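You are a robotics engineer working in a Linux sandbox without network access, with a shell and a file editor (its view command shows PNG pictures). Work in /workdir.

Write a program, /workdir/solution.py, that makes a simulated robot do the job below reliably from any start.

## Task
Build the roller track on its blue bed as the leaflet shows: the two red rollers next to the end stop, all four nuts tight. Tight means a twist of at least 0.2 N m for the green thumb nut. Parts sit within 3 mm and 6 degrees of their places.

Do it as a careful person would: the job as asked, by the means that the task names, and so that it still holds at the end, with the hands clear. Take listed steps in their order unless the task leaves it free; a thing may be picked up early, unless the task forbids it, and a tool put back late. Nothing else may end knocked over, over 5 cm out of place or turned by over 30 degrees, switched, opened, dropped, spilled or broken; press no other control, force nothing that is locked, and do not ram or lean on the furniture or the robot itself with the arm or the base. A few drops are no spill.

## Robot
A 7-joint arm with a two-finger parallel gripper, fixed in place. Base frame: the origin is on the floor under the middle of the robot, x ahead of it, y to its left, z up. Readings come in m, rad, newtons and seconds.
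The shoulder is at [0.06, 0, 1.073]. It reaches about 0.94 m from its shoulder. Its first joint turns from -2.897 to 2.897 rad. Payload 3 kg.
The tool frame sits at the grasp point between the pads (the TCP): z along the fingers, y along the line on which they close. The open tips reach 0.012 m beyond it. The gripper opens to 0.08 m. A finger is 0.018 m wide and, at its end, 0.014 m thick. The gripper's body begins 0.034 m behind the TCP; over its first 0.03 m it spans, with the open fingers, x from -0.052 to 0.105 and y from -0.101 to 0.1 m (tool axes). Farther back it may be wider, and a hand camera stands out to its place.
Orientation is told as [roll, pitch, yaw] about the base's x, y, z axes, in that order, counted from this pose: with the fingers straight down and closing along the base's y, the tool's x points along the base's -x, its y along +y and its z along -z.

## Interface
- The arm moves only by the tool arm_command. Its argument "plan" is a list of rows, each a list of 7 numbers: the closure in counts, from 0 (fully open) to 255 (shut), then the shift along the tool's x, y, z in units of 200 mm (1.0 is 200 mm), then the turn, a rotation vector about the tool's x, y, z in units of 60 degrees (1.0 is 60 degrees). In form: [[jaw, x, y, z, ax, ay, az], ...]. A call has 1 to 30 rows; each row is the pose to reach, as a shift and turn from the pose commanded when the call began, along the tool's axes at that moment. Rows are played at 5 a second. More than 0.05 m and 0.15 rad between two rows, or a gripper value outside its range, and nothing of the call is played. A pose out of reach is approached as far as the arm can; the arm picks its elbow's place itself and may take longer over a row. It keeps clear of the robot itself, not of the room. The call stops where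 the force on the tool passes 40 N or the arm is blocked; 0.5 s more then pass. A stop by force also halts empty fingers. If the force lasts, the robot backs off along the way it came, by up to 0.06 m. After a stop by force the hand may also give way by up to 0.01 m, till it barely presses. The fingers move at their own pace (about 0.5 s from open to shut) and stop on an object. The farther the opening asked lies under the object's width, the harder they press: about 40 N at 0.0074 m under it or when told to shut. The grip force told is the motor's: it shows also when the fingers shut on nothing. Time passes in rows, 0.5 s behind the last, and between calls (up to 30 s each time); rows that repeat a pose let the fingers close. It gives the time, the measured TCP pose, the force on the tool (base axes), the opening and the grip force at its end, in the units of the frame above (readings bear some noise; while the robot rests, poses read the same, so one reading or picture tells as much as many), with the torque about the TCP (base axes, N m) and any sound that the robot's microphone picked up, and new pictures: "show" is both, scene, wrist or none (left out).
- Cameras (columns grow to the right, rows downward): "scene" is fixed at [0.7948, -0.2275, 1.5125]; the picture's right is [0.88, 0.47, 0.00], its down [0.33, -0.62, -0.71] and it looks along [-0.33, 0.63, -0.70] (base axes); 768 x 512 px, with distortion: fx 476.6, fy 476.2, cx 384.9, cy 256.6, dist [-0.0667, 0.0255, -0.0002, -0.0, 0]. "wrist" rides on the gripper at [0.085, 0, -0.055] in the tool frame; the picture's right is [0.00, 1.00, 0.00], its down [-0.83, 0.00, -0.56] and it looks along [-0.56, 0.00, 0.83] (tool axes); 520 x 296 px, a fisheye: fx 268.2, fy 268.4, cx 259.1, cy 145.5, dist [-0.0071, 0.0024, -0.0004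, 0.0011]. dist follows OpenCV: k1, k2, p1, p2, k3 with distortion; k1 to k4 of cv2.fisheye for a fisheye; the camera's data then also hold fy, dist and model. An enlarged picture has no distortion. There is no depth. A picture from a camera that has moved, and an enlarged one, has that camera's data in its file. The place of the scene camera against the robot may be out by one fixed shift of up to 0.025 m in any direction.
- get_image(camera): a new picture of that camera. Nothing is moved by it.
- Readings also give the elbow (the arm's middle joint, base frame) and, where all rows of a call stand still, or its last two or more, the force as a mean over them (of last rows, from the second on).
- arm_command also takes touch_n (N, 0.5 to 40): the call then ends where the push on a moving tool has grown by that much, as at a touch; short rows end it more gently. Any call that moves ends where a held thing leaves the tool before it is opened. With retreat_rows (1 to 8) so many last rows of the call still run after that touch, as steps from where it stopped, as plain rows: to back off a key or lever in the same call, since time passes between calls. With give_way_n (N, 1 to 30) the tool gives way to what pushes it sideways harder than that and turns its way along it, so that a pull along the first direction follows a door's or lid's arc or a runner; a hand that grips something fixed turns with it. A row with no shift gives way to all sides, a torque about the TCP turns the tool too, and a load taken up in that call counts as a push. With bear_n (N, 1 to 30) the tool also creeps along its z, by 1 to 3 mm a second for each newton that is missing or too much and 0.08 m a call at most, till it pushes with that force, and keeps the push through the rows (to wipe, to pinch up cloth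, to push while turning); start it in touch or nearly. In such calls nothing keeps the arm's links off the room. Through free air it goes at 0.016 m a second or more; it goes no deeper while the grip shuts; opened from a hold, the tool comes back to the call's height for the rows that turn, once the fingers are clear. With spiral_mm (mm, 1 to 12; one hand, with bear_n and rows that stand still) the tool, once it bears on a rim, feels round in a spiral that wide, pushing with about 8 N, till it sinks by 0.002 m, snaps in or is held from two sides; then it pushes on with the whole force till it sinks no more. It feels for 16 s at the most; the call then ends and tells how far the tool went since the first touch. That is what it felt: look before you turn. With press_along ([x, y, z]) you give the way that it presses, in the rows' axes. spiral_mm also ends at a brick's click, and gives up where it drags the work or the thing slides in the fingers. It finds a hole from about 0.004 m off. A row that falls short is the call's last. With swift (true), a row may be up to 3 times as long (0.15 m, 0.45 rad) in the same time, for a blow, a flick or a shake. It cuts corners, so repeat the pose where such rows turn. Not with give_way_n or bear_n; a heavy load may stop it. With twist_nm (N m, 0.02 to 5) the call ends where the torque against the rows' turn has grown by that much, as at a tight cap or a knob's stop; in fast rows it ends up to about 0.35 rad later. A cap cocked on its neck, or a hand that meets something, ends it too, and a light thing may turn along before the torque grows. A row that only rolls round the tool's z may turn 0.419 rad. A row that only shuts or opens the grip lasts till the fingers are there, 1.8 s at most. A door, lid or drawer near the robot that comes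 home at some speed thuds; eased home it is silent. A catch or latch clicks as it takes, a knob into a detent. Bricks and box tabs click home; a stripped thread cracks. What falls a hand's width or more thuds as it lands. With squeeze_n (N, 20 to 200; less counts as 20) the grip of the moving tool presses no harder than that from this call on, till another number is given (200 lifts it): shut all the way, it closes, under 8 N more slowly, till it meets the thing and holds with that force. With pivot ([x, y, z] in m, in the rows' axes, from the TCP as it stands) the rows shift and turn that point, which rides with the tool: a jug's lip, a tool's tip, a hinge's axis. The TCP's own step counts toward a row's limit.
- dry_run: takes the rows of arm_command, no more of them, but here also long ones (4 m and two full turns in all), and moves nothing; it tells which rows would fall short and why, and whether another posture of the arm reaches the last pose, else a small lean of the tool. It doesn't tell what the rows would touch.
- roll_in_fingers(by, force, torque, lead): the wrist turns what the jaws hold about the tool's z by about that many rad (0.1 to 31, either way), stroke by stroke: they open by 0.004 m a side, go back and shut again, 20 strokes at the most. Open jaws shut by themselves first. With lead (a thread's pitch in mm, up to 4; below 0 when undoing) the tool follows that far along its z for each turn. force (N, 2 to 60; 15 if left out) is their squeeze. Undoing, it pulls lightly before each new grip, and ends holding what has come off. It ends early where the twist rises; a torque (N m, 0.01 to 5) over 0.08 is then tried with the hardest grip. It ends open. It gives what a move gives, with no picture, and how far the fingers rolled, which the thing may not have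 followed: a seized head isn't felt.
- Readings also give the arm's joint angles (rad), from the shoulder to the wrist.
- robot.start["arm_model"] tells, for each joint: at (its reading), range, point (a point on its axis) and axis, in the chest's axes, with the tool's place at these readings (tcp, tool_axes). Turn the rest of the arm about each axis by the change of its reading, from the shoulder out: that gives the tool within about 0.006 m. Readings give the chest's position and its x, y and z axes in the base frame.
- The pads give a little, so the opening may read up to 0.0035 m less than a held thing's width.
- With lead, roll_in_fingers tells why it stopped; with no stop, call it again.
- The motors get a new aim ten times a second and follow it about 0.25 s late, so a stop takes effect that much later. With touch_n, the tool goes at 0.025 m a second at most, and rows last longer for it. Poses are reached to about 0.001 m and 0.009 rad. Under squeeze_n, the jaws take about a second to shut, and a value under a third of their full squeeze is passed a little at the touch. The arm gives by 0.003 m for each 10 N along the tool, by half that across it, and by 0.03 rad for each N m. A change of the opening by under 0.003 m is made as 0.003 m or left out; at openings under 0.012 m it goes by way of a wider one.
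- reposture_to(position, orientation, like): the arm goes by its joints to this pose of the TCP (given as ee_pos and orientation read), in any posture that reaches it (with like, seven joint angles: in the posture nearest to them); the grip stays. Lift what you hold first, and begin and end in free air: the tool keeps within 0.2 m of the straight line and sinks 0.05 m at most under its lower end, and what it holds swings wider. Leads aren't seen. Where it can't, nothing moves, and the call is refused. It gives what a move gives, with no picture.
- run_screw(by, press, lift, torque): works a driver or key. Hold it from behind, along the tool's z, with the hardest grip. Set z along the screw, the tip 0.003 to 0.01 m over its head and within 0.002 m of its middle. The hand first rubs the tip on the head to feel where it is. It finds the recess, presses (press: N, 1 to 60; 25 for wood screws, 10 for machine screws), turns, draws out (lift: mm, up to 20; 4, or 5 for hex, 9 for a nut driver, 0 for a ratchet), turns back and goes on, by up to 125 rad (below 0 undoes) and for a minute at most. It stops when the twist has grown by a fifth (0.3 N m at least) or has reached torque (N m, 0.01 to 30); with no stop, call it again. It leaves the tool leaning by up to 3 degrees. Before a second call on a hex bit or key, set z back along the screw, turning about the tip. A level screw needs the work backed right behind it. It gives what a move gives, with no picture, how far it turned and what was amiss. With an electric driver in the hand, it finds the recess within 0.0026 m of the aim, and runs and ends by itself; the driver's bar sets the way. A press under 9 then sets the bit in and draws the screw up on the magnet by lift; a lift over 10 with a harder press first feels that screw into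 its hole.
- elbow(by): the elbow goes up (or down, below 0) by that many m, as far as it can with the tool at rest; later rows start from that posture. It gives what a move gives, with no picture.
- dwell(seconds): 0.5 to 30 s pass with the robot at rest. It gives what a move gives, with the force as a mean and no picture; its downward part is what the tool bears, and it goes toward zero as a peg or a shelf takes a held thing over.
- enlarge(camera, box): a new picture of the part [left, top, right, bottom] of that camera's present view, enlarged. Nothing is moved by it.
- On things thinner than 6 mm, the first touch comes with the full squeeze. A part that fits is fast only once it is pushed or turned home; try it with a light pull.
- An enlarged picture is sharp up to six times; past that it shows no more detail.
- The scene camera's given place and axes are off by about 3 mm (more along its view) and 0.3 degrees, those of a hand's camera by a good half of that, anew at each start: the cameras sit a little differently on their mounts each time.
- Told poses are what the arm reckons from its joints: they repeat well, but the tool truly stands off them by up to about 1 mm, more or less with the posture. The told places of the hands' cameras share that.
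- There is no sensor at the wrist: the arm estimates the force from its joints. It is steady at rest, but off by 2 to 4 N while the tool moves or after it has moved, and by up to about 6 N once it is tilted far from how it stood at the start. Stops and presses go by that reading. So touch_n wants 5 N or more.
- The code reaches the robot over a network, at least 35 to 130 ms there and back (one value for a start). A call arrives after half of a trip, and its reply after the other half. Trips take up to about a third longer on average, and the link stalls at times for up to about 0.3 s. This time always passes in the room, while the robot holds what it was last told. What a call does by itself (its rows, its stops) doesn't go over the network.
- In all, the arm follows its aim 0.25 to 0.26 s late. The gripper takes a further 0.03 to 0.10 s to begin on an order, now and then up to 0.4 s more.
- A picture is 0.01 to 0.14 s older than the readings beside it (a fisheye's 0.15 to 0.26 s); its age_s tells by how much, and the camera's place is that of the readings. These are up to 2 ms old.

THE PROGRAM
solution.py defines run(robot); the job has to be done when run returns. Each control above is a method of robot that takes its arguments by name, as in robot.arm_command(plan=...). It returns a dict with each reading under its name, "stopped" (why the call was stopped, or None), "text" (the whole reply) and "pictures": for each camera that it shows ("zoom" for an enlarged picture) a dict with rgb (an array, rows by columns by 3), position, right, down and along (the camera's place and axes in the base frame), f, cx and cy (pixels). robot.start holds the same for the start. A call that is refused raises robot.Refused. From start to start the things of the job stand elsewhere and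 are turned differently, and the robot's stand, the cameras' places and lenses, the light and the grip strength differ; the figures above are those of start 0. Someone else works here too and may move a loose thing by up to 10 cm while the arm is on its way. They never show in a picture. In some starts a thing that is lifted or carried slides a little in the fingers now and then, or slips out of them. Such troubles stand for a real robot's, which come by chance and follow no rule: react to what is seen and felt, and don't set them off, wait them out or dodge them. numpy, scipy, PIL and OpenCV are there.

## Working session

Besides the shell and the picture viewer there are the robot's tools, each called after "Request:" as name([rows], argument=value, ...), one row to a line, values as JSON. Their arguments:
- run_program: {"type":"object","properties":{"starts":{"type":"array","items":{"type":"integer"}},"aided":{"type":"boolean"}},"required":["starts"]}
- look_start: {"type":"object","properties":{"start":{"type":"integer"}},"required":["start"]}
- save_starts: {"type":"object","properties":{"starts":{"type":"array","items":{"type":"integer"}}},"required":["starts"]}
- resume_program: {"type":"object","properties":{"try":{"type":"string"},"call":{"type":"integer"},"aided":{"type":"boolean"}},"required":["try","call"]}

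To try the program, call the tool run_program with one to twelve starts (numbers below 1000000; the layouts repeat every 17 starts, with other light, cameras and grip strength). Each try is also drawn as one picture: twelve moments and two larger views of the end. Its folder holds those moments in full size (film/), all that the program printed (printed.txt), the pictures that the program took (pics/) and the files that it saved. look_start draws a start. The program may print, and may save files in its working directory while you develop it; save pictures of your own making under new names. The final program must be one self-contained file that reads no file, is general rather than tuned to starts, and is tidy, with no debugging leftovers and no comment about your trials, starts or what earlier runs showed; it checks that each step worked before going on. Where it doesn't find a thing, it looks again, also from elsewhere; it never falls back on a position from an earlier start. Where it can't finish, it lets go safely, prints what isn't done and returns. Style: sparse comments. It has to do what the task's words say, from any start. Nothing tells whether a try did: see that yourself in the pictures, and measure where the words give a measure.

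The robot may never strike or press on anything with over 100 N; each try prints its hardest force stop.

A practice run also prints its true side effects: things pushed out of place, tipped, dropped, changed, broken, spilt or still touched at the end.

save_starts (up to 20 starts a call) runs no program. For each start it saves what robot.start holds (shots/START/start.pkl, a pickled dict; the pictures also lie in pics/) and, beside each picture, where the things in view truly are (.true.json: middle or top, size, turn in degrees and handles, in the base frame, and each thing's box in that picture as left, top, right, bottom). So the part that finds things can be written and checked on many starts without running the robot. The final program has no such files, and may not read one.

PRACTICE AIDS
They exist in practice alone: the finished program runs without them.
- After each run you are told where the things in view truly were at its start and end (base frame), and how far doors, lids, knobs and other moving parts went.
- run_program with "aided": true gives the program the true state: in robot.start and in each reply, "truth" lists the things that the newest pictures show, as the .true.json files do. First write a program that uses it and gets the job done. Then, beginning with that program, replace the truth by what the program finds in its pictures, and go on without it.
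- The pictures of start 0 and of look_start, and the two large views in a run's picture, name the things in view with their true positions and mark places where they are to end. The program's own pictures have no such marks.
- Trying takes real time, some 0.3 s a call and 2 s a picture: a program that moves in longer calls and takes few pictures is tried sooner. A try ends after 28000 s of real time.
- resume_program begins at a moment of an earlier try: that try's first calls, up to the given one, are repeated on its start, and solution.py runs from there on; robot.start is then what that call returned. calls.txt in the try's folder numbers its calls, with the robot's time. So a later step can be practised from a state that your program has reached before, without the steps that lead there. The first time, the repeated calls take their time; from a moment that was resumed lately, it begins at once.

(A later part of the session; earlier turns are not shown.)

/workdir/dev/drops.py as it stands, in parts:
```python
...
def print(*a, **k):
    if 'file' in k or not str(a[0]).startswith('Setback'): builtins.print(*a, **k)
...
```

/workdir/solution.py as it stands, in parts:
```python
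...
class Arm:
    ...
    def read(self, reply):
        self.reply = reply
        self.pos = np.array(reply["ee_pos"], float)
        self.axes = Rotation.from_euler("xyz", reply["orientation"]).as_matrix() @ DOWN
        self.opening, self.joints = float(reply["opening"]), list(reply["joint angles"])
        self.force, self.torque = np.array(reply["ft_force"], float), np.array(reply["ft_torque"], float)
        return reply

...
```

View /workdir/tmp/a.png

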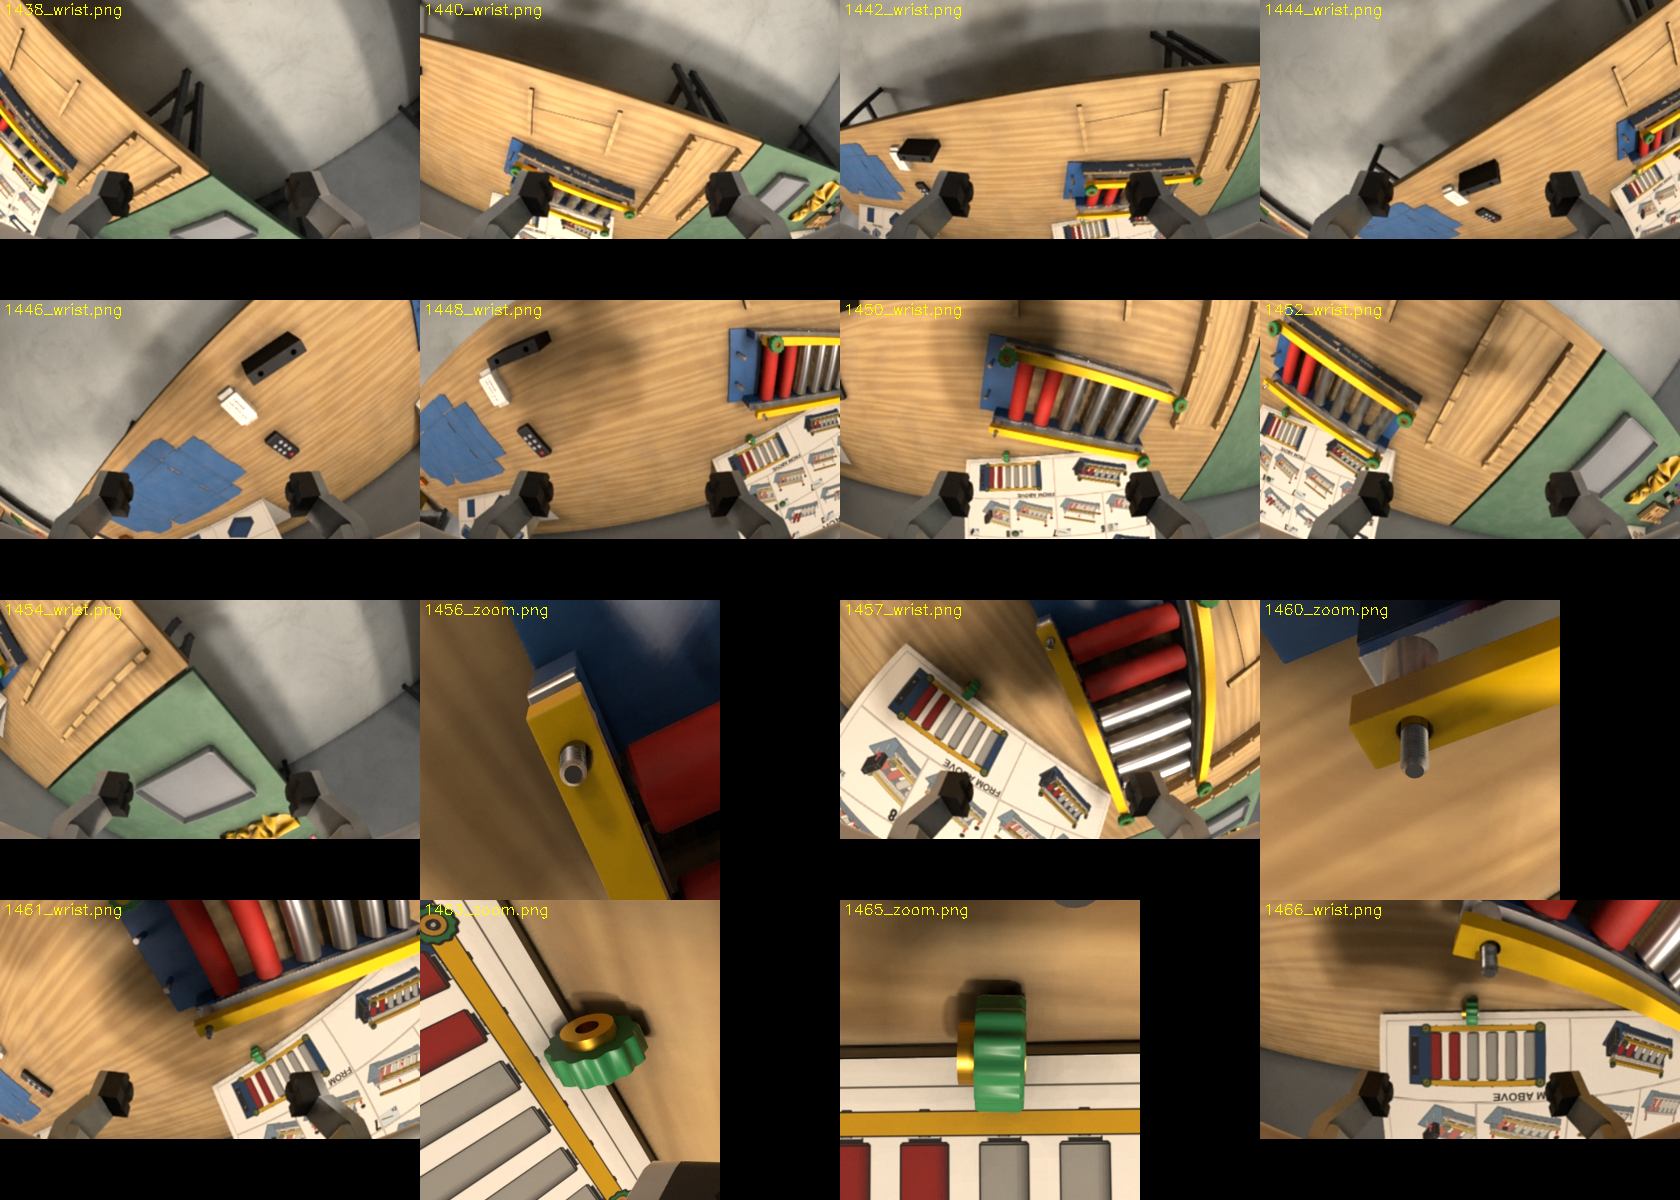

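```bash
cd /workdir && cat > dev/ends.py <<'E'
# usage: ends.py RUN START...  last wrist picture and the last four nut close-ups of each try
import cv2, glob, sys, numpy as np
rows = []
for s in sys.argv[2:]:
    d = f'/workdir/runs/{sys.argv[1]}_start{s}'
    F = sorted(glob.glob(d + '/pics/*.png'), key=lambda f: int(f.split('/')[-1].split('_')[0]))
    last = cv2.imread(sorted(glob.glob(d + '/film/*.png'))[-1]); hsv = cv2.cvtColor(last, cv2.COLOR_BGR2HSV)
    film = cv2.imread(d + '/film.png')
    W = [cv2.imread(f) for f in F if 'wrist' in f][-2:]
    h = 400; parts = [cv2.resize(i, None, fx=h / i.shape[0], fy=h / i.shape[0], interpolation=cv2.INTER_CUBIC) for i in [last, *W]]
    row = np.hstack(parts); row = np.clip(row * (115 / row.mean()), 0, 255).astype(np.uint8); cv2.putText(row, s, (5, 24), 0, .8, (0, 255, 255), 2)
    rows.append(row)
w = max(r.shape[1] for r in rows)
cv2.imwrite('/workdir/tmp/a.png', np.vstack([np.pad(r, ((0, 0), (0, w - r.shape[1]), (0, 0))) for r in rows]))
E
python3 dev/ends.py 031 520 510 523; cat runs/031_start523/printed.txt
```

```text
Setback: the part slipped out of the fingers.
Setback: the fingers could not take the thumb nut.
Setback: the part slipped out of the fingers.
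Setback: the part slipped out of the fingers.
Setback: the part slipped out of the fingers.
The track is built.
```

View /workdir/tmp/a.png

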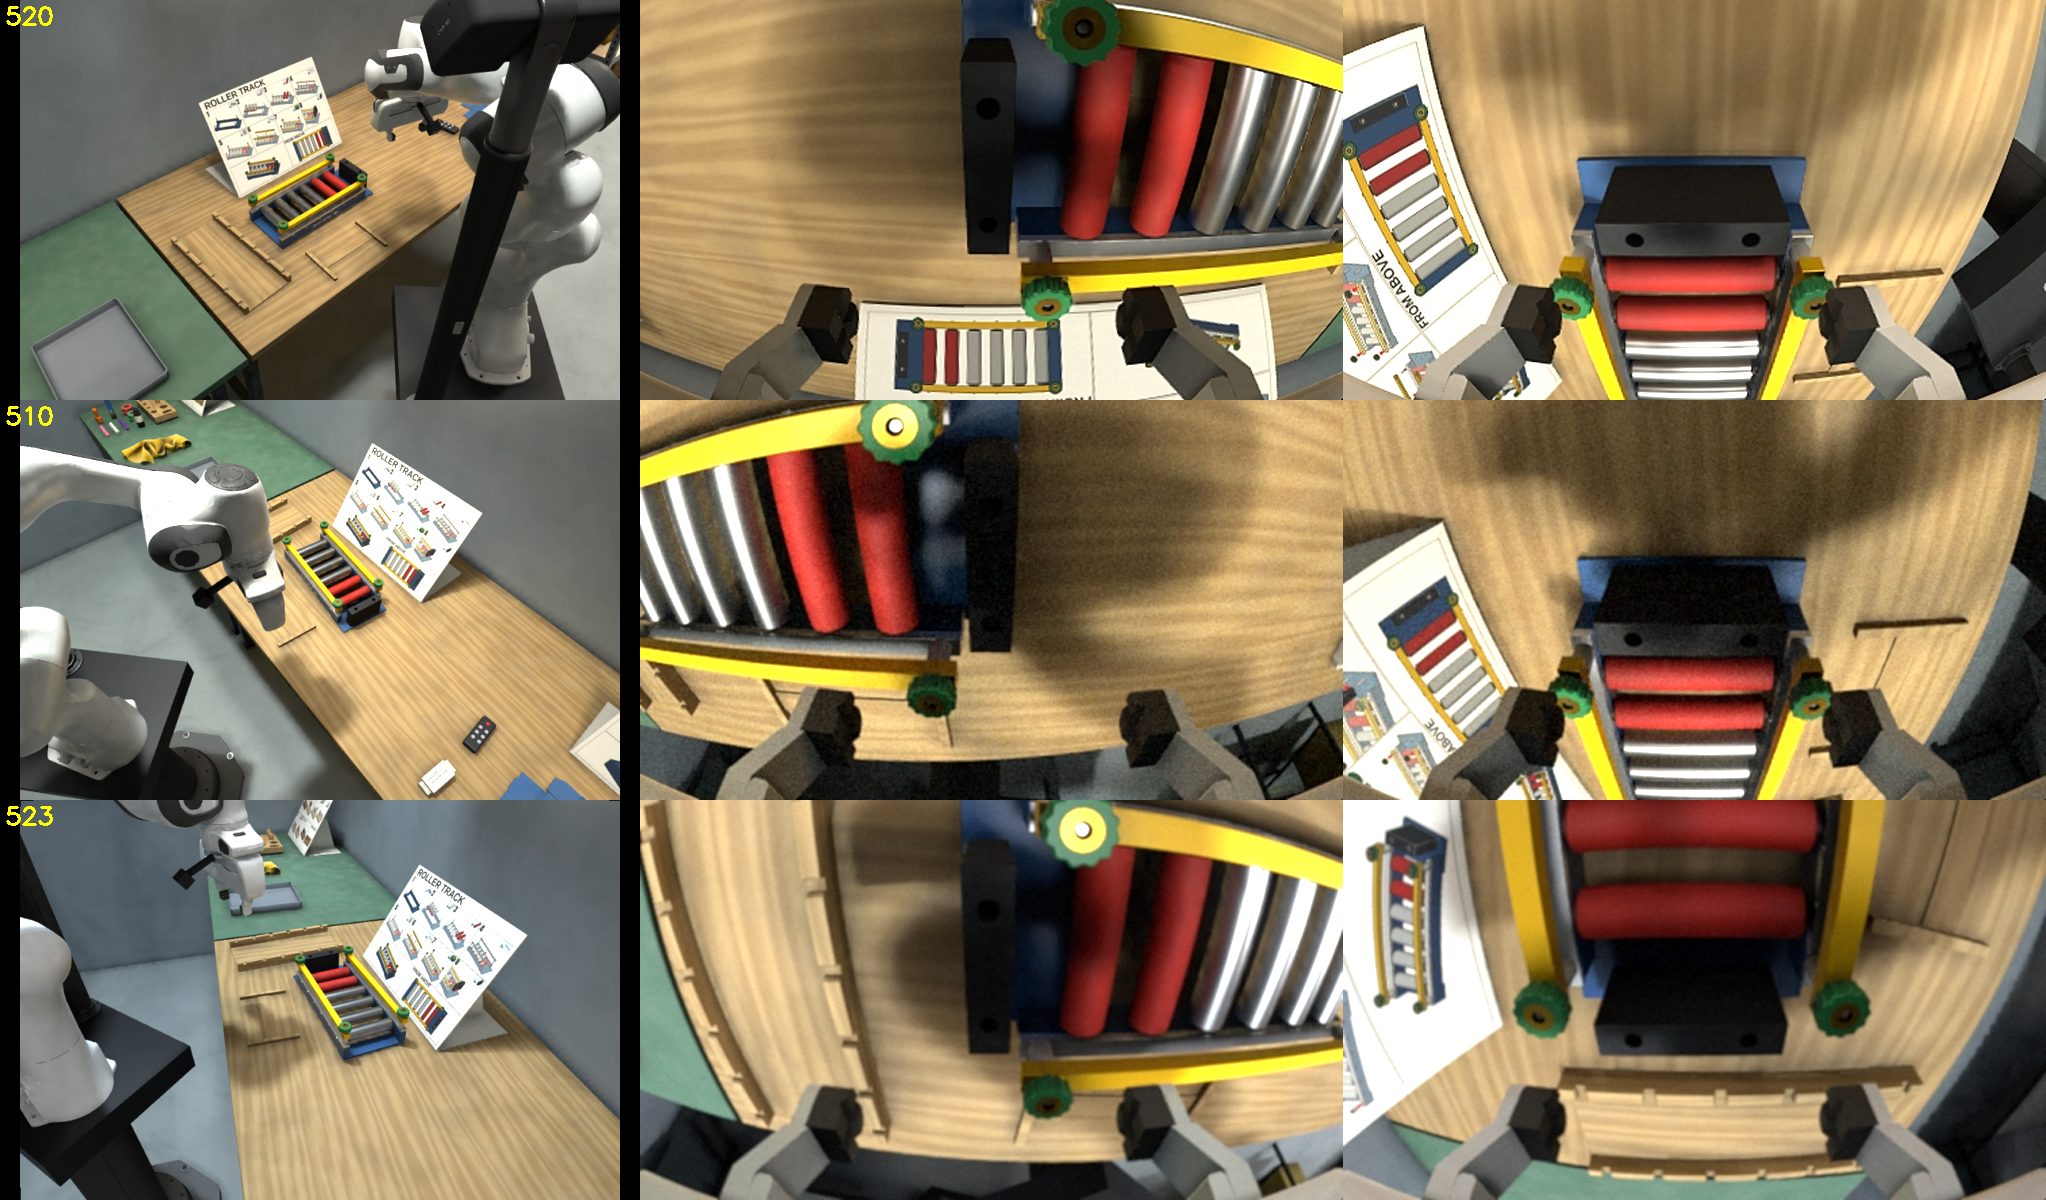

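Request:
run_program(starts=[511,513,517,526])

```text
start 511: the program ran to its end; ended at 1811 s after 867 calls; force stops 0; side effects: none; picture: runs/032_start511/film.png
truly, at the start (base frame, m): track bed middle [0.481, 0.545, 0.783], turned -42.0 degrees; steel roller middle [0.117, 0.6, 0.764], turned -134.0 degrees; steel roller middle [0.311, 0.802, 0.764], turned -134.0 degrees; steel roller middle [0.195, 0.681, 0.764], turned -134.0 degrees; steel roller middle [0.234, 0.721, 0.764], turned -134.0 degrees; red brake roller middle [0.156, 0.64, 0.764], turned -134.0 degrees; red brake roller middle [0.273, 0.761, 0.764], turned -134.0 degrees; keeper bar middle [0.319, 0.399, 0.753], turned -44.0 degrees; yellow guide rail middle [0.367, 0.45, 0.756], turned -44.0 degrees; keeper bar middle [0.343, 0.424, 0.753], turned -44.0 degrees; yellow guide rail middle [0.392, 0.476, 0.756], turned -44.0 degrees; short spacer middle [0.675, 0.191, 0.749], turned 76.0 degrees; short spacer middle [0.76, 0.371, 0.749], turned 67.0 degrees; short spacer middle [0.628, 0.291, 0.749], turned 110.0 degrees; short spacer middle [0.779, 0.114, 0.749], turned -143.0 degrees; end stop middle [0.544, 0.181, 0.77], turned -6.0 degrees
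truly, at the end (base frame, m): track bed middle [0.481, 0.545, 0.783], turned -42.0 degrees; steel roller middle [0.385, 0.635, 0.773], turned 138.0 degrees; steel roller middle [0.486, 0.541, 0.773], turned 138.0 degrees; steel roller middle [0.418, 0.604, 0.773], turned 138.0 degrees; steel roller middle [0.452, 0.572, 0.773], turned 138.0 degrees; red brake roller middle [0.52, 0.511, 0.773], turned 138.0 degrees; red brake roller middle [0.553, 0.479, 0.773], turned 138.0 degrees; keeper bar middle [0.515, 0.607, 0.781], turned -42.0 degrees; yellow guide rail middle [0.515, 0.607, 0.808], turned -43.0 degrees; keeper bar middle [0.423, 0.505, 0.781], turned -42.0 degrees; yellow guide rail middle [0.422, 0.506, 0.808], turned -43.0 degrees; short spacer middle [0.41, 0.703, 0.793], turned 124.0 degrees; short spacer middle [0.62, 0.511, 0.793], turned 70.0 degrees; short spacer middle [0.318, 0.602, 0.793], turned 128.0 degrees; short spacer middle [0.528, 0.41, 0.793], turned -128.0 degrees; end stop middle [0.596, 0.439, 0.778], turned -43.0 degrees
Setback: the fingers could not take the thumb nut.
The track is built.

start 513: the program ran to its end; ended at 1997 s after 935 calls; force stops 0; side effects: none; picture: runs/032_start513/film.png
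truly, at the start (base frame, m): track bed middle [0.435, 0.502, 0.783], turned -44.0 degrees; steel roller middle [0.099, 0.65, 0.764], turned -134.0 degrees; steel roller middle [0.294, 0.851, 0.764], turned -134.0 degrees; steel roller middle [0.177, 0.731, 0.764], turned -134.0 degrees; steel roller middle [0.216, 0.771, 0.764], turned -134.0 degrees; red brake roller middle [0.138, 0.69, 0.764], turned -134.0 degrees; red brake roller middle [0.255, 0.811, 0.764], turned -134.0 degrees; keeper bar middle [0.266, 0.34, 0.753], turned -46.0 degrees; yellow guide rail middle [0.316, 0.389, 0.756], turned -46.0 degrees; keeper bar middle [0.291, 0.364, 0.753], turned -46.0 degrees; yellow guide rail middle [0.217, 0.61, 0.746], turned 41.0 degrees; short spacer middle [0.443, 0.152, 0.749], turned -6.0 degrees; short spacer middle [0.564, 0.549, 0.749], turned 66.0 degrees; short spacer middle [0.56, 0.329, 0.749], turned -154.0 degrees; short spacer middle [0.48, 0.126, 0.749], turned 20.0 degrees; end stop middle [0.612, 0.175, 0.77], turned -144.0 degrees
truly, at the end (base frame, m): track bed middle [0.435, 0.502, 0.783], turned -44.0 degrees; steel roller middle [0.34, 0.593, 0.773], turned 136.0 degrees; steel roller middle [0.44, 0.498, 0.773], turned 136.0 degrees; steel roller middle [0.374, 0.562, 0.773], turned 136.0 degrees; steel roller middle [0.406, 0.53, 0.773], turned 136.0 degrees; red brake roller middle [0.473, 0.466, 0.773], turned 136.0 degrees; red brake roller middle [0.506, 0.434, 0.773], turned 136.0 degrees; keeper bar middle [0.47, 0.562, 0.781], turned -44.0 degrees; yellow guide rail middle [0.376, 0.464, 0.808], turned -44.0 degrees; keeper bar middle [0.375, 0.464, 0.781], turned -44.0 degrees; yellow guide rail middle [0.47, 0.562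, 0.808], turned -44.0 degrees; short spacer middle [0.368, 0.66, 0.793], turned 43.0 degrees; short spacer middle [0.573, 0.465, 0.793], turned 68.0 degrees; short spacer middle [0.478, 0.366, 0.793], turned -154.0 degrees; short spacer middle [0.273, 0.562, 0.793], turned 67.0 degrees; end stop middle [0.548, 0.394, 0.778], turned -43.0 degrees
Setback: the fingers could not take the spacer.
Setback: the part slipped out of the fingers.
The track is built.

start 517: the program ran to its end; ended at 2967 s after 1425 calls; force stops 0; side effects: none; picture: runs/032_start517/film.png
truly, at the start (base frame, m): track bed middle [0.399, 0.538, 0.783], turned -44.0 degrees; steel roller middle [0.0, 0.63, 0.764], turned -145.0 degrees; steel roller middle [0.229, 0.791, 0.764], turned -145.0 degrees; steel roller middle [0.092, 0.695, 0.764], turned -145.0 degrees; steel roller middle [0.138, 0.727, 0.764], turned -145.0 degrees; red brake roller middle [0.046, 0.663, 0.764], turned -145.0 degrees; red brake roller middle [0.183, 0.759, 0.764], turned -145.0 degrees; keeper bar middle [0.206, 0.398, 0.753], turned -45.0 degrees; yellow guide rail middle [0.256, 0.447, 0.756], turned -45.0 degrees; keeper bar middle [0.231, 0.422, 0.753], turned -45.0 degrees; yellow guide rail middle [0.281, 0.472, 0.756], turned -45.0 degrees; short spacer middle [0.486, 0.265, 0.749], turned -107.0 degrees; short spacer middle [0.688, 0.423, 0.749], turned 108.0 degrees; short spacer middle [0.474, 0.317, 0.749], turned 95.0 degrees; short spacer middle [0.629, 0.3, 0.749], turned -13.0 degrees; end stop middle [0.684, 0.224, 0.77], turned 177.0 degrees
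truly, at the end (base frame, m): track bed middle [0.399, 0.538, 0.783], turned -44.0 degrees; steel roller middle [0.304, 0.63, 0.773], turned 136.0 degrees; steel roller middle [0.404, 0.534, 0.773], turned 136.0 degrees; steel roller middle [0.338, 0.598, 0.773], turned 136.0 degrees; steel roller middle [0.371, 0.566, 0.773], turned 136.0 degrees; red brake roller middle [0.437, 0.502, 0.773], turned 136.0 degrees; red brake roller middle [0.47, 0.47, 0.773], turned 136.0 degrees; keeper bar middle [0.435, 0.598, 0.781], turned -44.0 degrees; yellow guide rail middle [0.434, 0.598, 0.808], turned -44.0 degrees; keeper bar middle [0.34, 0.5, 0.781], turned -44.0 degrees; yellow guide rail middle [0.34, 0.5, 0.808], turned -44.0 degrees; short spacer middle [0.237, 0.599, 0.793], turned -75.0 degrees; short spacer middle [0.537, 0.5, 0.793], turned 124.0 degrees; short spacer middle [0.332, 0.697, 0.793], turned 124.0 degrees; short spacer middle [0.442, 0.402, 0.793], turned 25.0 degrees; end stop middle [0.512, 0.43, 0.778], turned 136.0 degrees
Setback: the part slipped out of the fingers.
Setback: the fingers could not take the end stop.
Setback: the fingers could not take the end stop.
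Setback: the fingers could not take the end stop.
Setback: the fingers could not take the end stop.
Setback: the fingers could not take the end stop.
Setback: the fingers could not take the end stop.
Setback: the fingers could not take the end stop.
Setback: the fingers could not take the end stop.
Setback: the fingers could not take the end stop.
The track is built.

start 526: the program ran to its end; ended at 2001 s after 938 calls; force stops 0; side effects: none; picture: runs/032_start526/film.png
truly, at the start (base frame, m): track bed middle [0.443, 0.551, 0.783], turned -43.0 degrees; steel roller middle [0.075, 0.643, 0.764], turned -139.0 degrees; steel roller middle [0.287, 0.827, 0.764], turned -139.0 degrees; steel roller middle [0.16, 0.717, 0.764], turned -139.0 degrees; steel roller middle [0.202, 0.753, 0.764], turned -139.0 degrees; red brake roller middle [0.117, 0.68, 0.764], turned -139.0 degrees; red brake roller middle [0.244, 0.79, 0.764], turned -139.0 degrees; keeper bar middle [0.258, 0.368, 0.753], turned -45.0 degrees; yellow guide rail middle [0.308, 0.418, 0.756], turned -45.0 degrees; keeper bar middle [0.283, 0.393, 0.753], turned -45.0 degrees; yellow guide rail middle [0.391, 0.394, 0.755], turned 131.0 degrees; short spacer middle [0.447, 0.199, 0.749], turned 160.0 degrees; short spacer middle [0.591, 0.392, 0.749], turned -173.0 degrees; short spacer middle [0.631, 0.312, 0.749], turned -28.0 degrees; short spacer middle [0.563, 0.215, 0.749], turned -151.0 degrees; end stop middle [0.641, 0.208, 0.77], turned 148.0 degrees
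truly, at the end (base frame, m): track bed middle [0.443, 0.55, 0.783], turned -44.0 degrees; steel roller middle [0.347, 0.642, 0.773], turned 136.0 degrees; steel roller middle [0.448, 0.547, 0.773], turned 136.0 degrees; steel roller middle [0.381, 0.61, 0.773], turned 136.0 degrees; steel roller middle [0.415, 0.579, 0.773], turned 136.0 degrees; red brake roller middle [0.481, 0.515, 0.773], turned 136.0 degrees; red brake roller middle [0.514, 0.483, 0.773], turned 136.0 degrees; keeper bar middle [0.478, 0.611, 0.781], turned -44.0 degrees; yellow guide rail middle [0.384, 0.512, 0.808], turned -44.0 degrees; keeper bar middle [0.384, 0.512, 0.781], turned -44.0 degrees; yellow guide rail middle [0.478, 0.611, 0.808], turned 136.0 degrees; short spacer middle [0.281, 0.611, 0.793], turned -168.0 degrees; short spacer middle [0.58, 0.513, 0.793], turned -155.0 degrees; short spacer middle [0.487, 0.415, 0.793], turned -27.0 degrees; short spacer middle [0.375, 0.709, 0.793], turned -67.0 degrees; end stop middle [0.556, 0.442, 0.778], turned 136.0 degrees
Setback: the fingers could not take the spacer.
The track is built.
```

```bash
cd /workdir; md5sum solution.py; python3 dev/ends.py 032 511 513 517 526; python3 - <<'E'
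import cv2
i=cv2.imread('/workdir/tmp/a.png'); cv2.imwrite('/workdir/tmp/a.png',cv2.resize(i,None,fx=.75,fy=.75,interpolation=cv2.INTER_AREA))
E
```

```text
a7eb7b22370800c896d0df262a290242  solution.py
```

View /workdir/tmp/a.png

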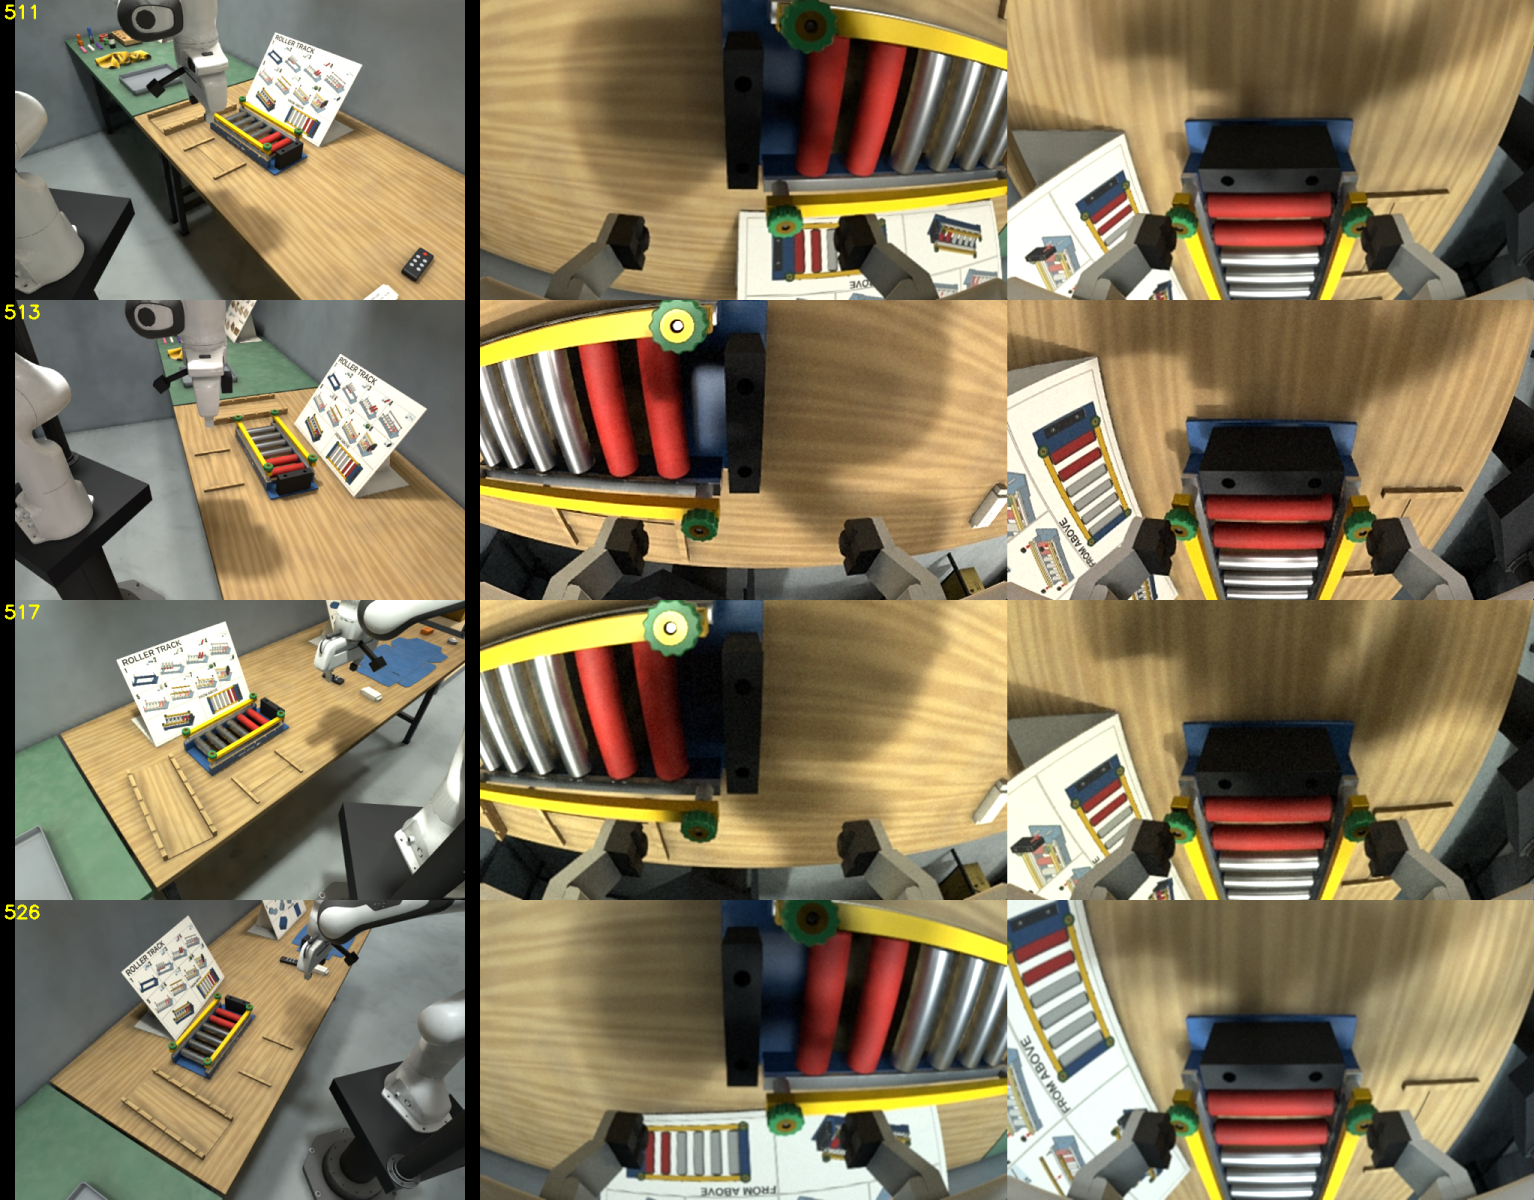

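```bash
cd /workdir && python3 - <<'E'
import cv2, glob, numpy as np
num=lambda f:int(f.split('/')[-1].split('_')[0])
F=sorted(glob.glob('/workdir/runs/032_start517/pics/*.png'), key=num)
print([f.split('/')[-1][:-4] for f in F if num(f)>840][:75])
sel=[f for f in F if num(f)>860 and 'zoom' in f]
print(len(sel))
sel=sel[:24]
out=np.zeros((4*260,7*260,3),np.uint8)
ims=[(cv2.imread(f),f.split('/')[-1][:-9]) for f in sel]
for p in sorted(glob.glob('/workdir/runs/032_start517/film/*.png'))[-4:-1]: ims.append((cv2.imread(p)[100:360,180:440],p.split('/')[-1]))
ims.append((cv2.imread('/workdir/runs/032_start511/film.png')[620:1000,640:],'511'))
for k,(i,n) in enumerate(ims):
    s=min(260/i.shape[1],260/i.shape[0]); i=cv2.resize(i,None,fx=s,fy=s); i=np.clip(i*1.3,0,255).astype(np.uint8); cv2.putText(i,n,(3,14),0,.5,(0,255,255))
    out[k//7*260:k//7*260+i.shape[0],k%7*260:k%7*260+i.shape[1]]=i
cv2.imwrite('/workdir/tmp/a.png',out)
E
```

```text
['913_zoom', '914_wrist', '916_zoom', '917_wrist', '919_zoom', '920_zoom', '929_wrist', '931_wrist', '933_wrist', '935_wrist', '937_wrist', '939_wrist', '941_wrist', '943_wrist', '945_wrist', '948_zoom', '949_zoom', '950_wrist', '952_zoom', '953_zoom', '954_wrist', '956_zoom', '957_zoom', '959_zoom', '960_zoom', '961_wrist', '963_zoom', '964_zoom', '966_zoom', '967_zoom', '968_wrist', '978_wrist', '980_wrist', '982_wrist', '984_wrist', '986_wrist', '988_wrist', '990_wrist', '992_wrist', '994_wrist', '996_zoom', '997_zoom', '998_wrist', '1001_zoom', '1002_zoom', '1003_wrist', '1005_zoom', '1006_zoom', '1008_zoom', '1009_zoom', '1010_wrist', '1012_zoom', '1013_zoom', '1015_zoom', '1016_zoom', '1017_wrist', '1028_wrist', '1030_wrist', '1032_wrist', '1034_wrist', '1036_wrist', '1040_wrist', '1042_wrist', '1044_wrist', '1046_wrist', '1048_zoom',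 '1049_zoom', '1050_wrist', '1052_zoom', '1053_zoom', '1054_wrist', '1057_zoom', '1058_zoom', '1060_zoom', '1061_zoom']
140
```

View /workdir/tmp/a.png

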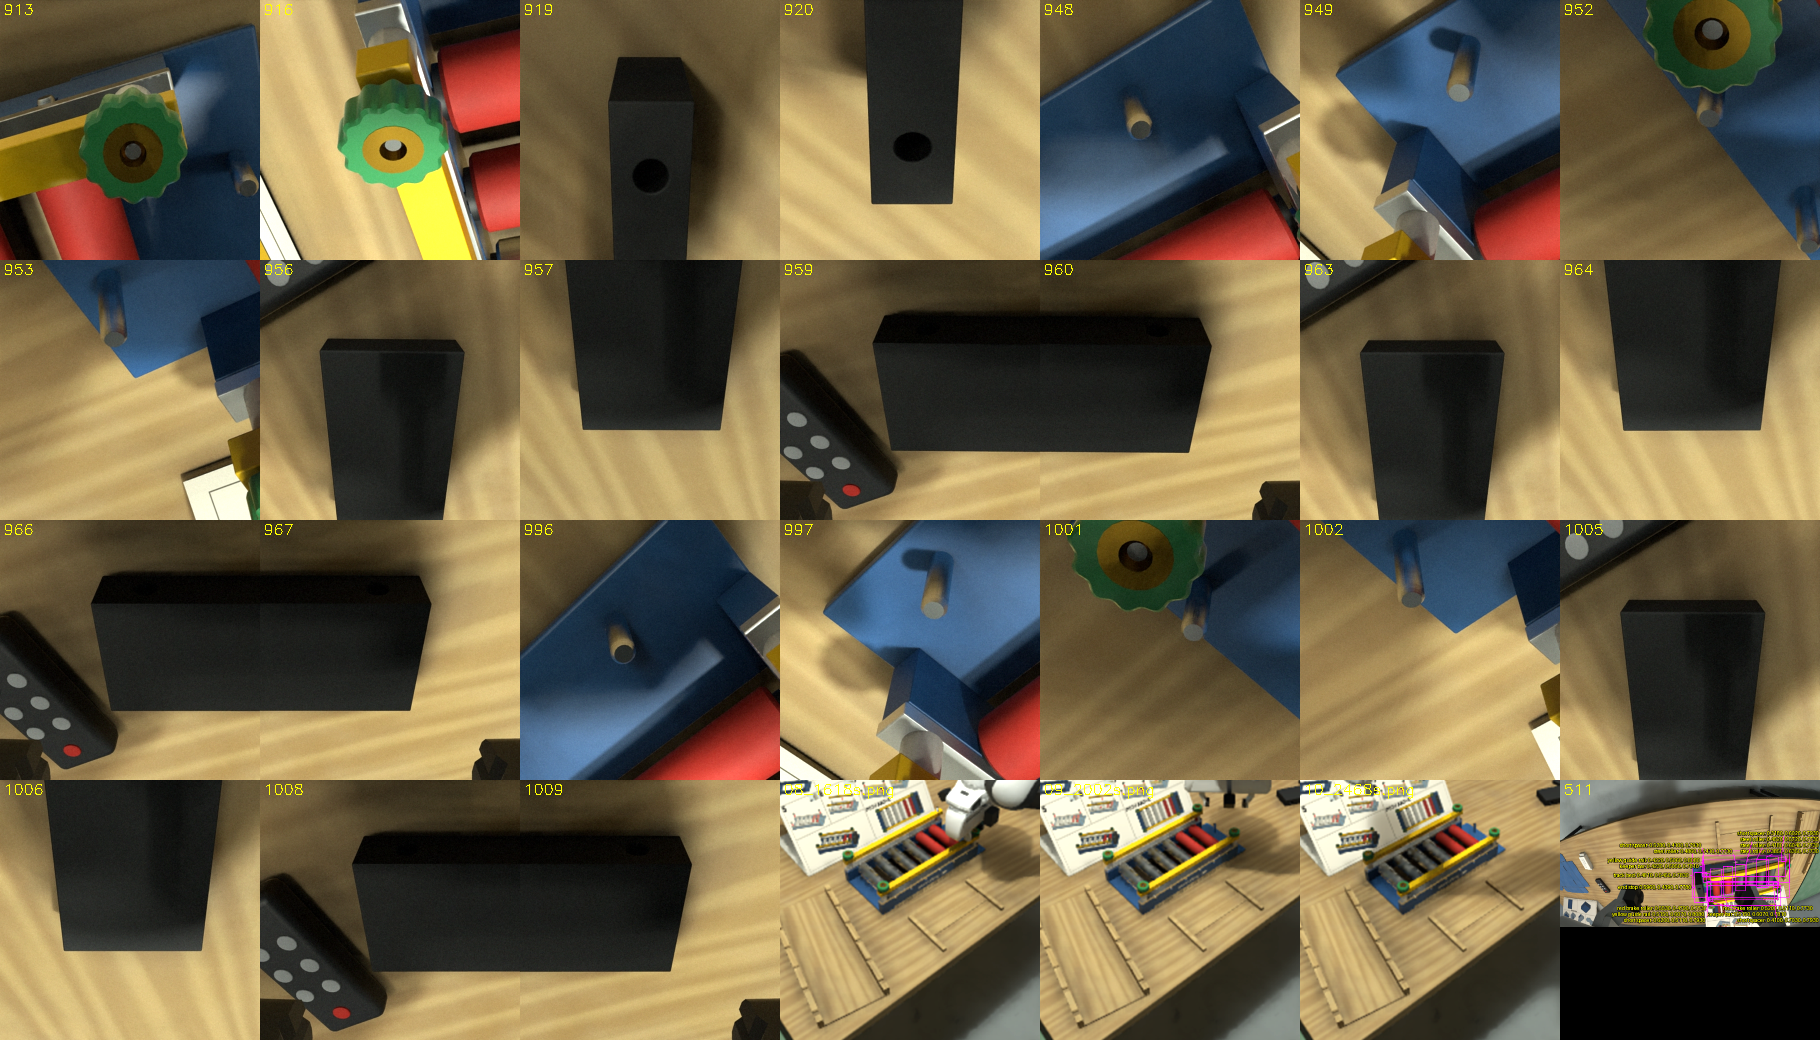

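Request:
run_program(starts=[512,515])

```text
start 512: the program ran to its end; ended at 1744 s after 851 calls; force stops 0; side effects: none; picture: runs/033_start512/film.png
truly, at the start (base frame, m): track bed middle [0.589, 0.363, 0.783], turned -43.0 degrees; steel roller middle [0.282, 0.496, 0.764], turned -137.0 degrees; steel roller middle [0.486, 0.688, 0.764], turned -137.0 degrees; steel roller middle [0.364, 0.573, 0.764], turned -137.0 degrees; steel roller middle [0.404, 0.611, 0.764], turned -137.0 degrees; red brake roller middle [0.323, 0.534, 0.764], turned -137.0 degrees; red brake roller middle [0.445, 0.65, 0.764], turned -137.0 degrees; keeper bar middle [0.416, 0.218, 0.753], turned -49.0 degrees; yellow guide rail middle [0.469, 0.263, 0.756], turned -49.0 degrees; keeper bar middle [0.442, 0.24, 0.753], turned -49.0 degrees; yellow guide rail middle [0.496, 0.287, 0.756], turned -49.0 degrees; short spacer middle [0.902, -0.06, 0.749], turned 100.0 degrees; short spacer middle [0.749, -0.128, 0.749], turned -70.0 degrees; short spacer middle [0.648, -0.022, 0.749], turned -135.0 degrees; short spacer middle [0.837, 0.2, 0.749], turned 114.0 degrees; end stop middle [0.779, -0.051, 0.77], turned -67.0 degrees
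truly, at the end (base frame, m): track bed middle [0.588, 0.362, 0.783], turned -43.0 degrees; steel roller middle [0.493, 0.453, 0.773], turned 137.0 degrees; steel roller middle [0.593, 0.358, 0.773], turned 137.0 degrees; steel roller middle [0.526, 0.421, 0.773], turned 137.0 degrees; steel roller middle [0.56, 0.39, 0.773], turned 136.0 degrees; red brake roller middle [0.627, 0.325, 0.773], turned 137.0 degrees; red brake roller middle [0.66, 0.294, 0.773], turned 137.0 degrees; keeper bar middle [0.624, 0.422, 0.781], turned -43.0 degrees; yellow guide rail middle [0.624, 0.423, 0.808], turned -43.0 degrees; keeper bar middle [0.53, 0.323, 0.781], turned -43.0 degrees; yellow guide rail middle [0.531, 0.324, 0.808], turned -43.0 degrees; short spacer middle [0.726, 0.325, 0.793], turned 56.0 degrees; short spacer middle [0.519, 0.52, 0.793], turned -39.0 degrees; short spacer middle [0.426, 0.421, 0.793], turned -89.0 degrees; short spacer middle [0.633, 0.226, 0.793], turned 130.0 degrees; end stop middle [0.702, 0.254, 0.778], turned -43.0 degrees
The track is built.

start 515: the program ran to its end; ended at 1774 s after 832 calls; force stops 1, the hardest at 40 N; side effects: none; picture: runs/033_start515/film.png
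truly, at the start (base frame, m): track bed middle [0.538, 0.473, 0.783], turned -45.0 degrees; steel roller middle [0.175, 0.608, 0.764], turned -141.0 degrees; steel roller middle [0.394, 0.783, 0.764], turned -141.0 degrees; steel roller middle [0.263, 0.678, 0.764], turned -141.0 degrees; steel roller middle [0.306, 0.713, 0.764], turned -141.0 degrees; red brake roller middle [0.219, 0.643, 0.764], turned -141.0 degrees; red brake roller middle [0.35, 0.748, 0.764], turned -141.0 degrees; keeper bar middle [0.37, 0.335, 0.753], turned -42.0 degrees; yellow guide rail middle [0.417, 0.387, 0.756], turned -42.0 degrees; keeper bar middle [0.393, 0.361, 0.753], turned -42.0 degrees; yellow guide rail middle [0.332, 0.569, 0.746], turned 48.0 degrees; short spacer middle [0.683, 0.042, 0.749], turned 19.0 degrees; short spacer middle [0.561, 0.275, 0.749], turned 127.0 degrees; short spacer middle [0.507, 0.219, 0.749], turned 54.0 degrees; short spacer middle [0.538, 0.143, 0.749], turned 142.0 degrees; end stop middle [0.832, 0.178, 0.77], turned 94.0 degrees
truly, at the end (base frame, m): track bed middle [0.538, 0.473, 0.783], turned -45.0 degrees; steel roller middle [0.445, 0.566, 0.773], turned 135.0 degrees; steel roller middle [0.543, 0.468, 0.773], turned 135.0 degrees; steel roller middle [0.478, 0.533, 0.773], turned 135.0 degrees; steel roller middle [0.51, 0.501, 0.773], turned 135.0 degrees; red brake roller middle [0.575, 0.436, 0.773], turned 135.0 degrees; red brake roller middle [0.608, 0.404, 0.773], turned 135.0 degrees; keeper bar middle [0.575, 0.533, 0.781], turned -45.0 degrees; yellow guide rail middle [0.479, 0.436, 0.808], turned -45.0 degrees; keeper bar middle [0.478, 0.436, 0.781], turned -45.0 degrees; yellow guide rail middle [0.575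, 0.532, 0.808], turned -45.0 degrees; short spacer middle [0.675, 0.432, 0.793], turned 57.0 degrees; short spacer middle [0.58, 0.336, 0.793], turned 129.0 degrees; short spacer middle [0.378, 0.536, 0.793], turned 69.0 degrees; short spacer middle [0.474, 0.633, 0.793], turned 178.0 degrees; end stop middle [0.649, 0.362, 0.778], turned 135.0 degrees
The track is built.
```

```bash
cd /workdir; md5sum solution.py; python3 dev/ends.py 033 512 515; python3 - <<'E'
import cv2, glob, numpy as np
i=cv2.imread('/workdir/tmp/a.png'); i=cv2.resize(i,None,fx=.75,fy=.75,interpolation=cv2.INTER_AREA)
ims=[cv2.resize(cv2.imread(p)[60:330,180:540],(i.shape[1]//3,380)) for p in sorted(glob.glob('/workdir/runs/032_start511/film/*.png'))[-3:]]
row=np.hstack(ims); row=np.pad(row,((0,0),(0,i.shape[1]-row.shape[1]),(0,0))); cv2.putText(row,'511',(5,24),0,.8,(0,255,255),2)
cv2.imwrite('/workdir/tmp/a.png',np.vstack([i,row]))
E
```

```text
a7eb7b22370800c896d0df262a290242  solution.py
```

View /workdir/tmp/a.png

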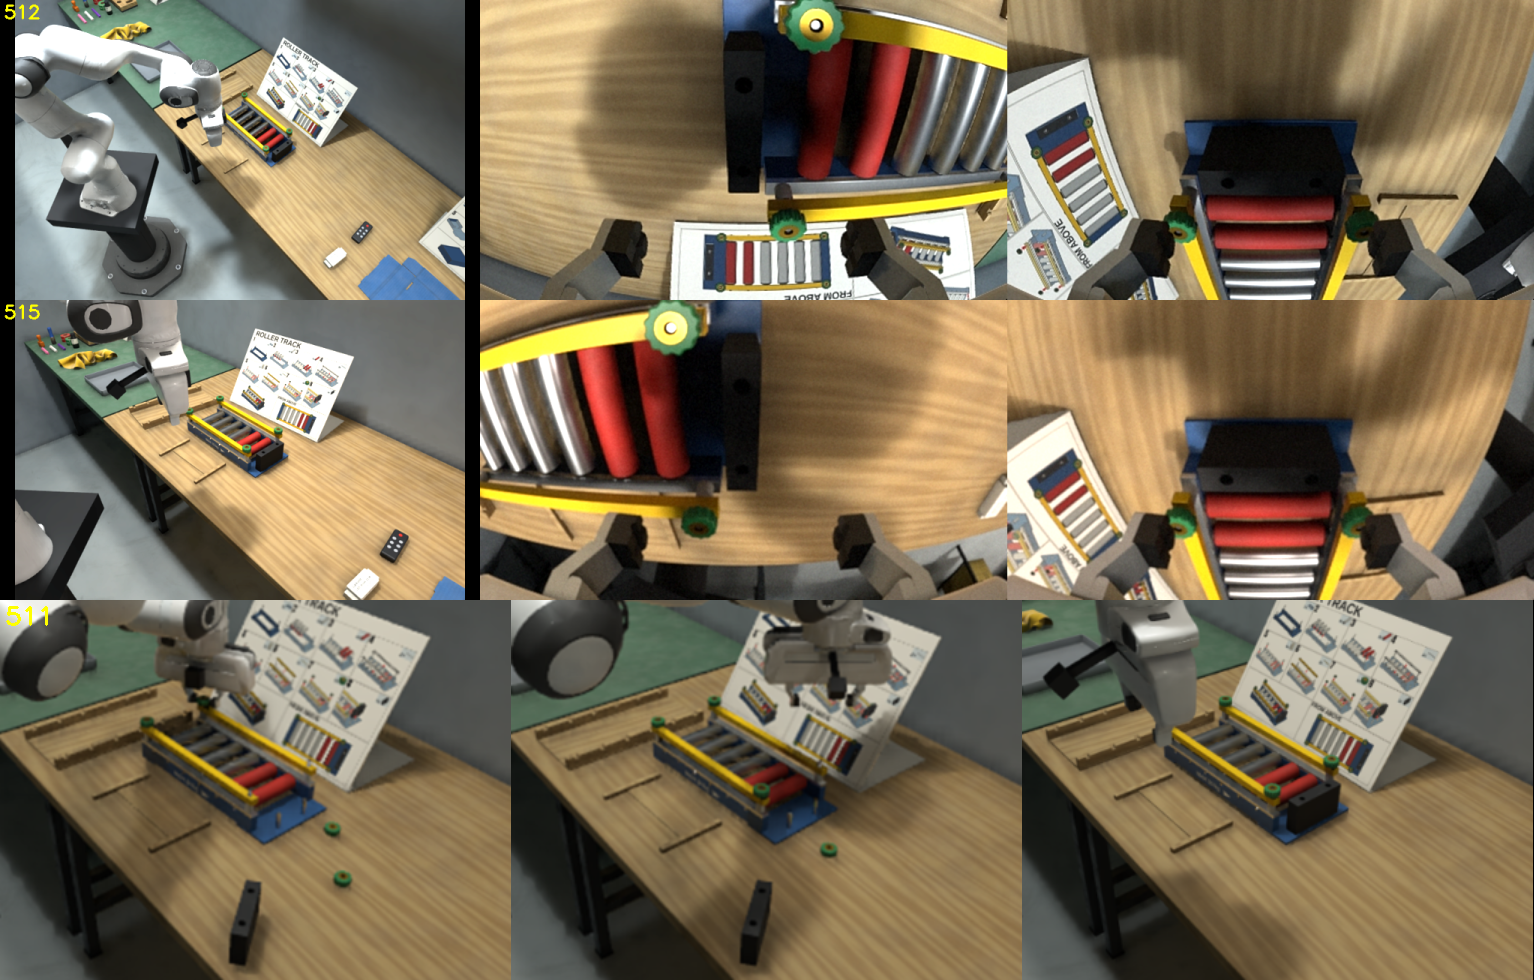

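```bash
cd /workdir && md5sum solution.py && wc -l solution.py && python3 -c "import ast;ast.parse(open('solution.py').read());print('parses')" && grep -nE "open\(|pickle|imwrite|np\.load|np\.save|truth" solution.py | head
```

```text
a7eb7b22370800c896d0df262a290242  solution.py
2043 solution.py
parses
```

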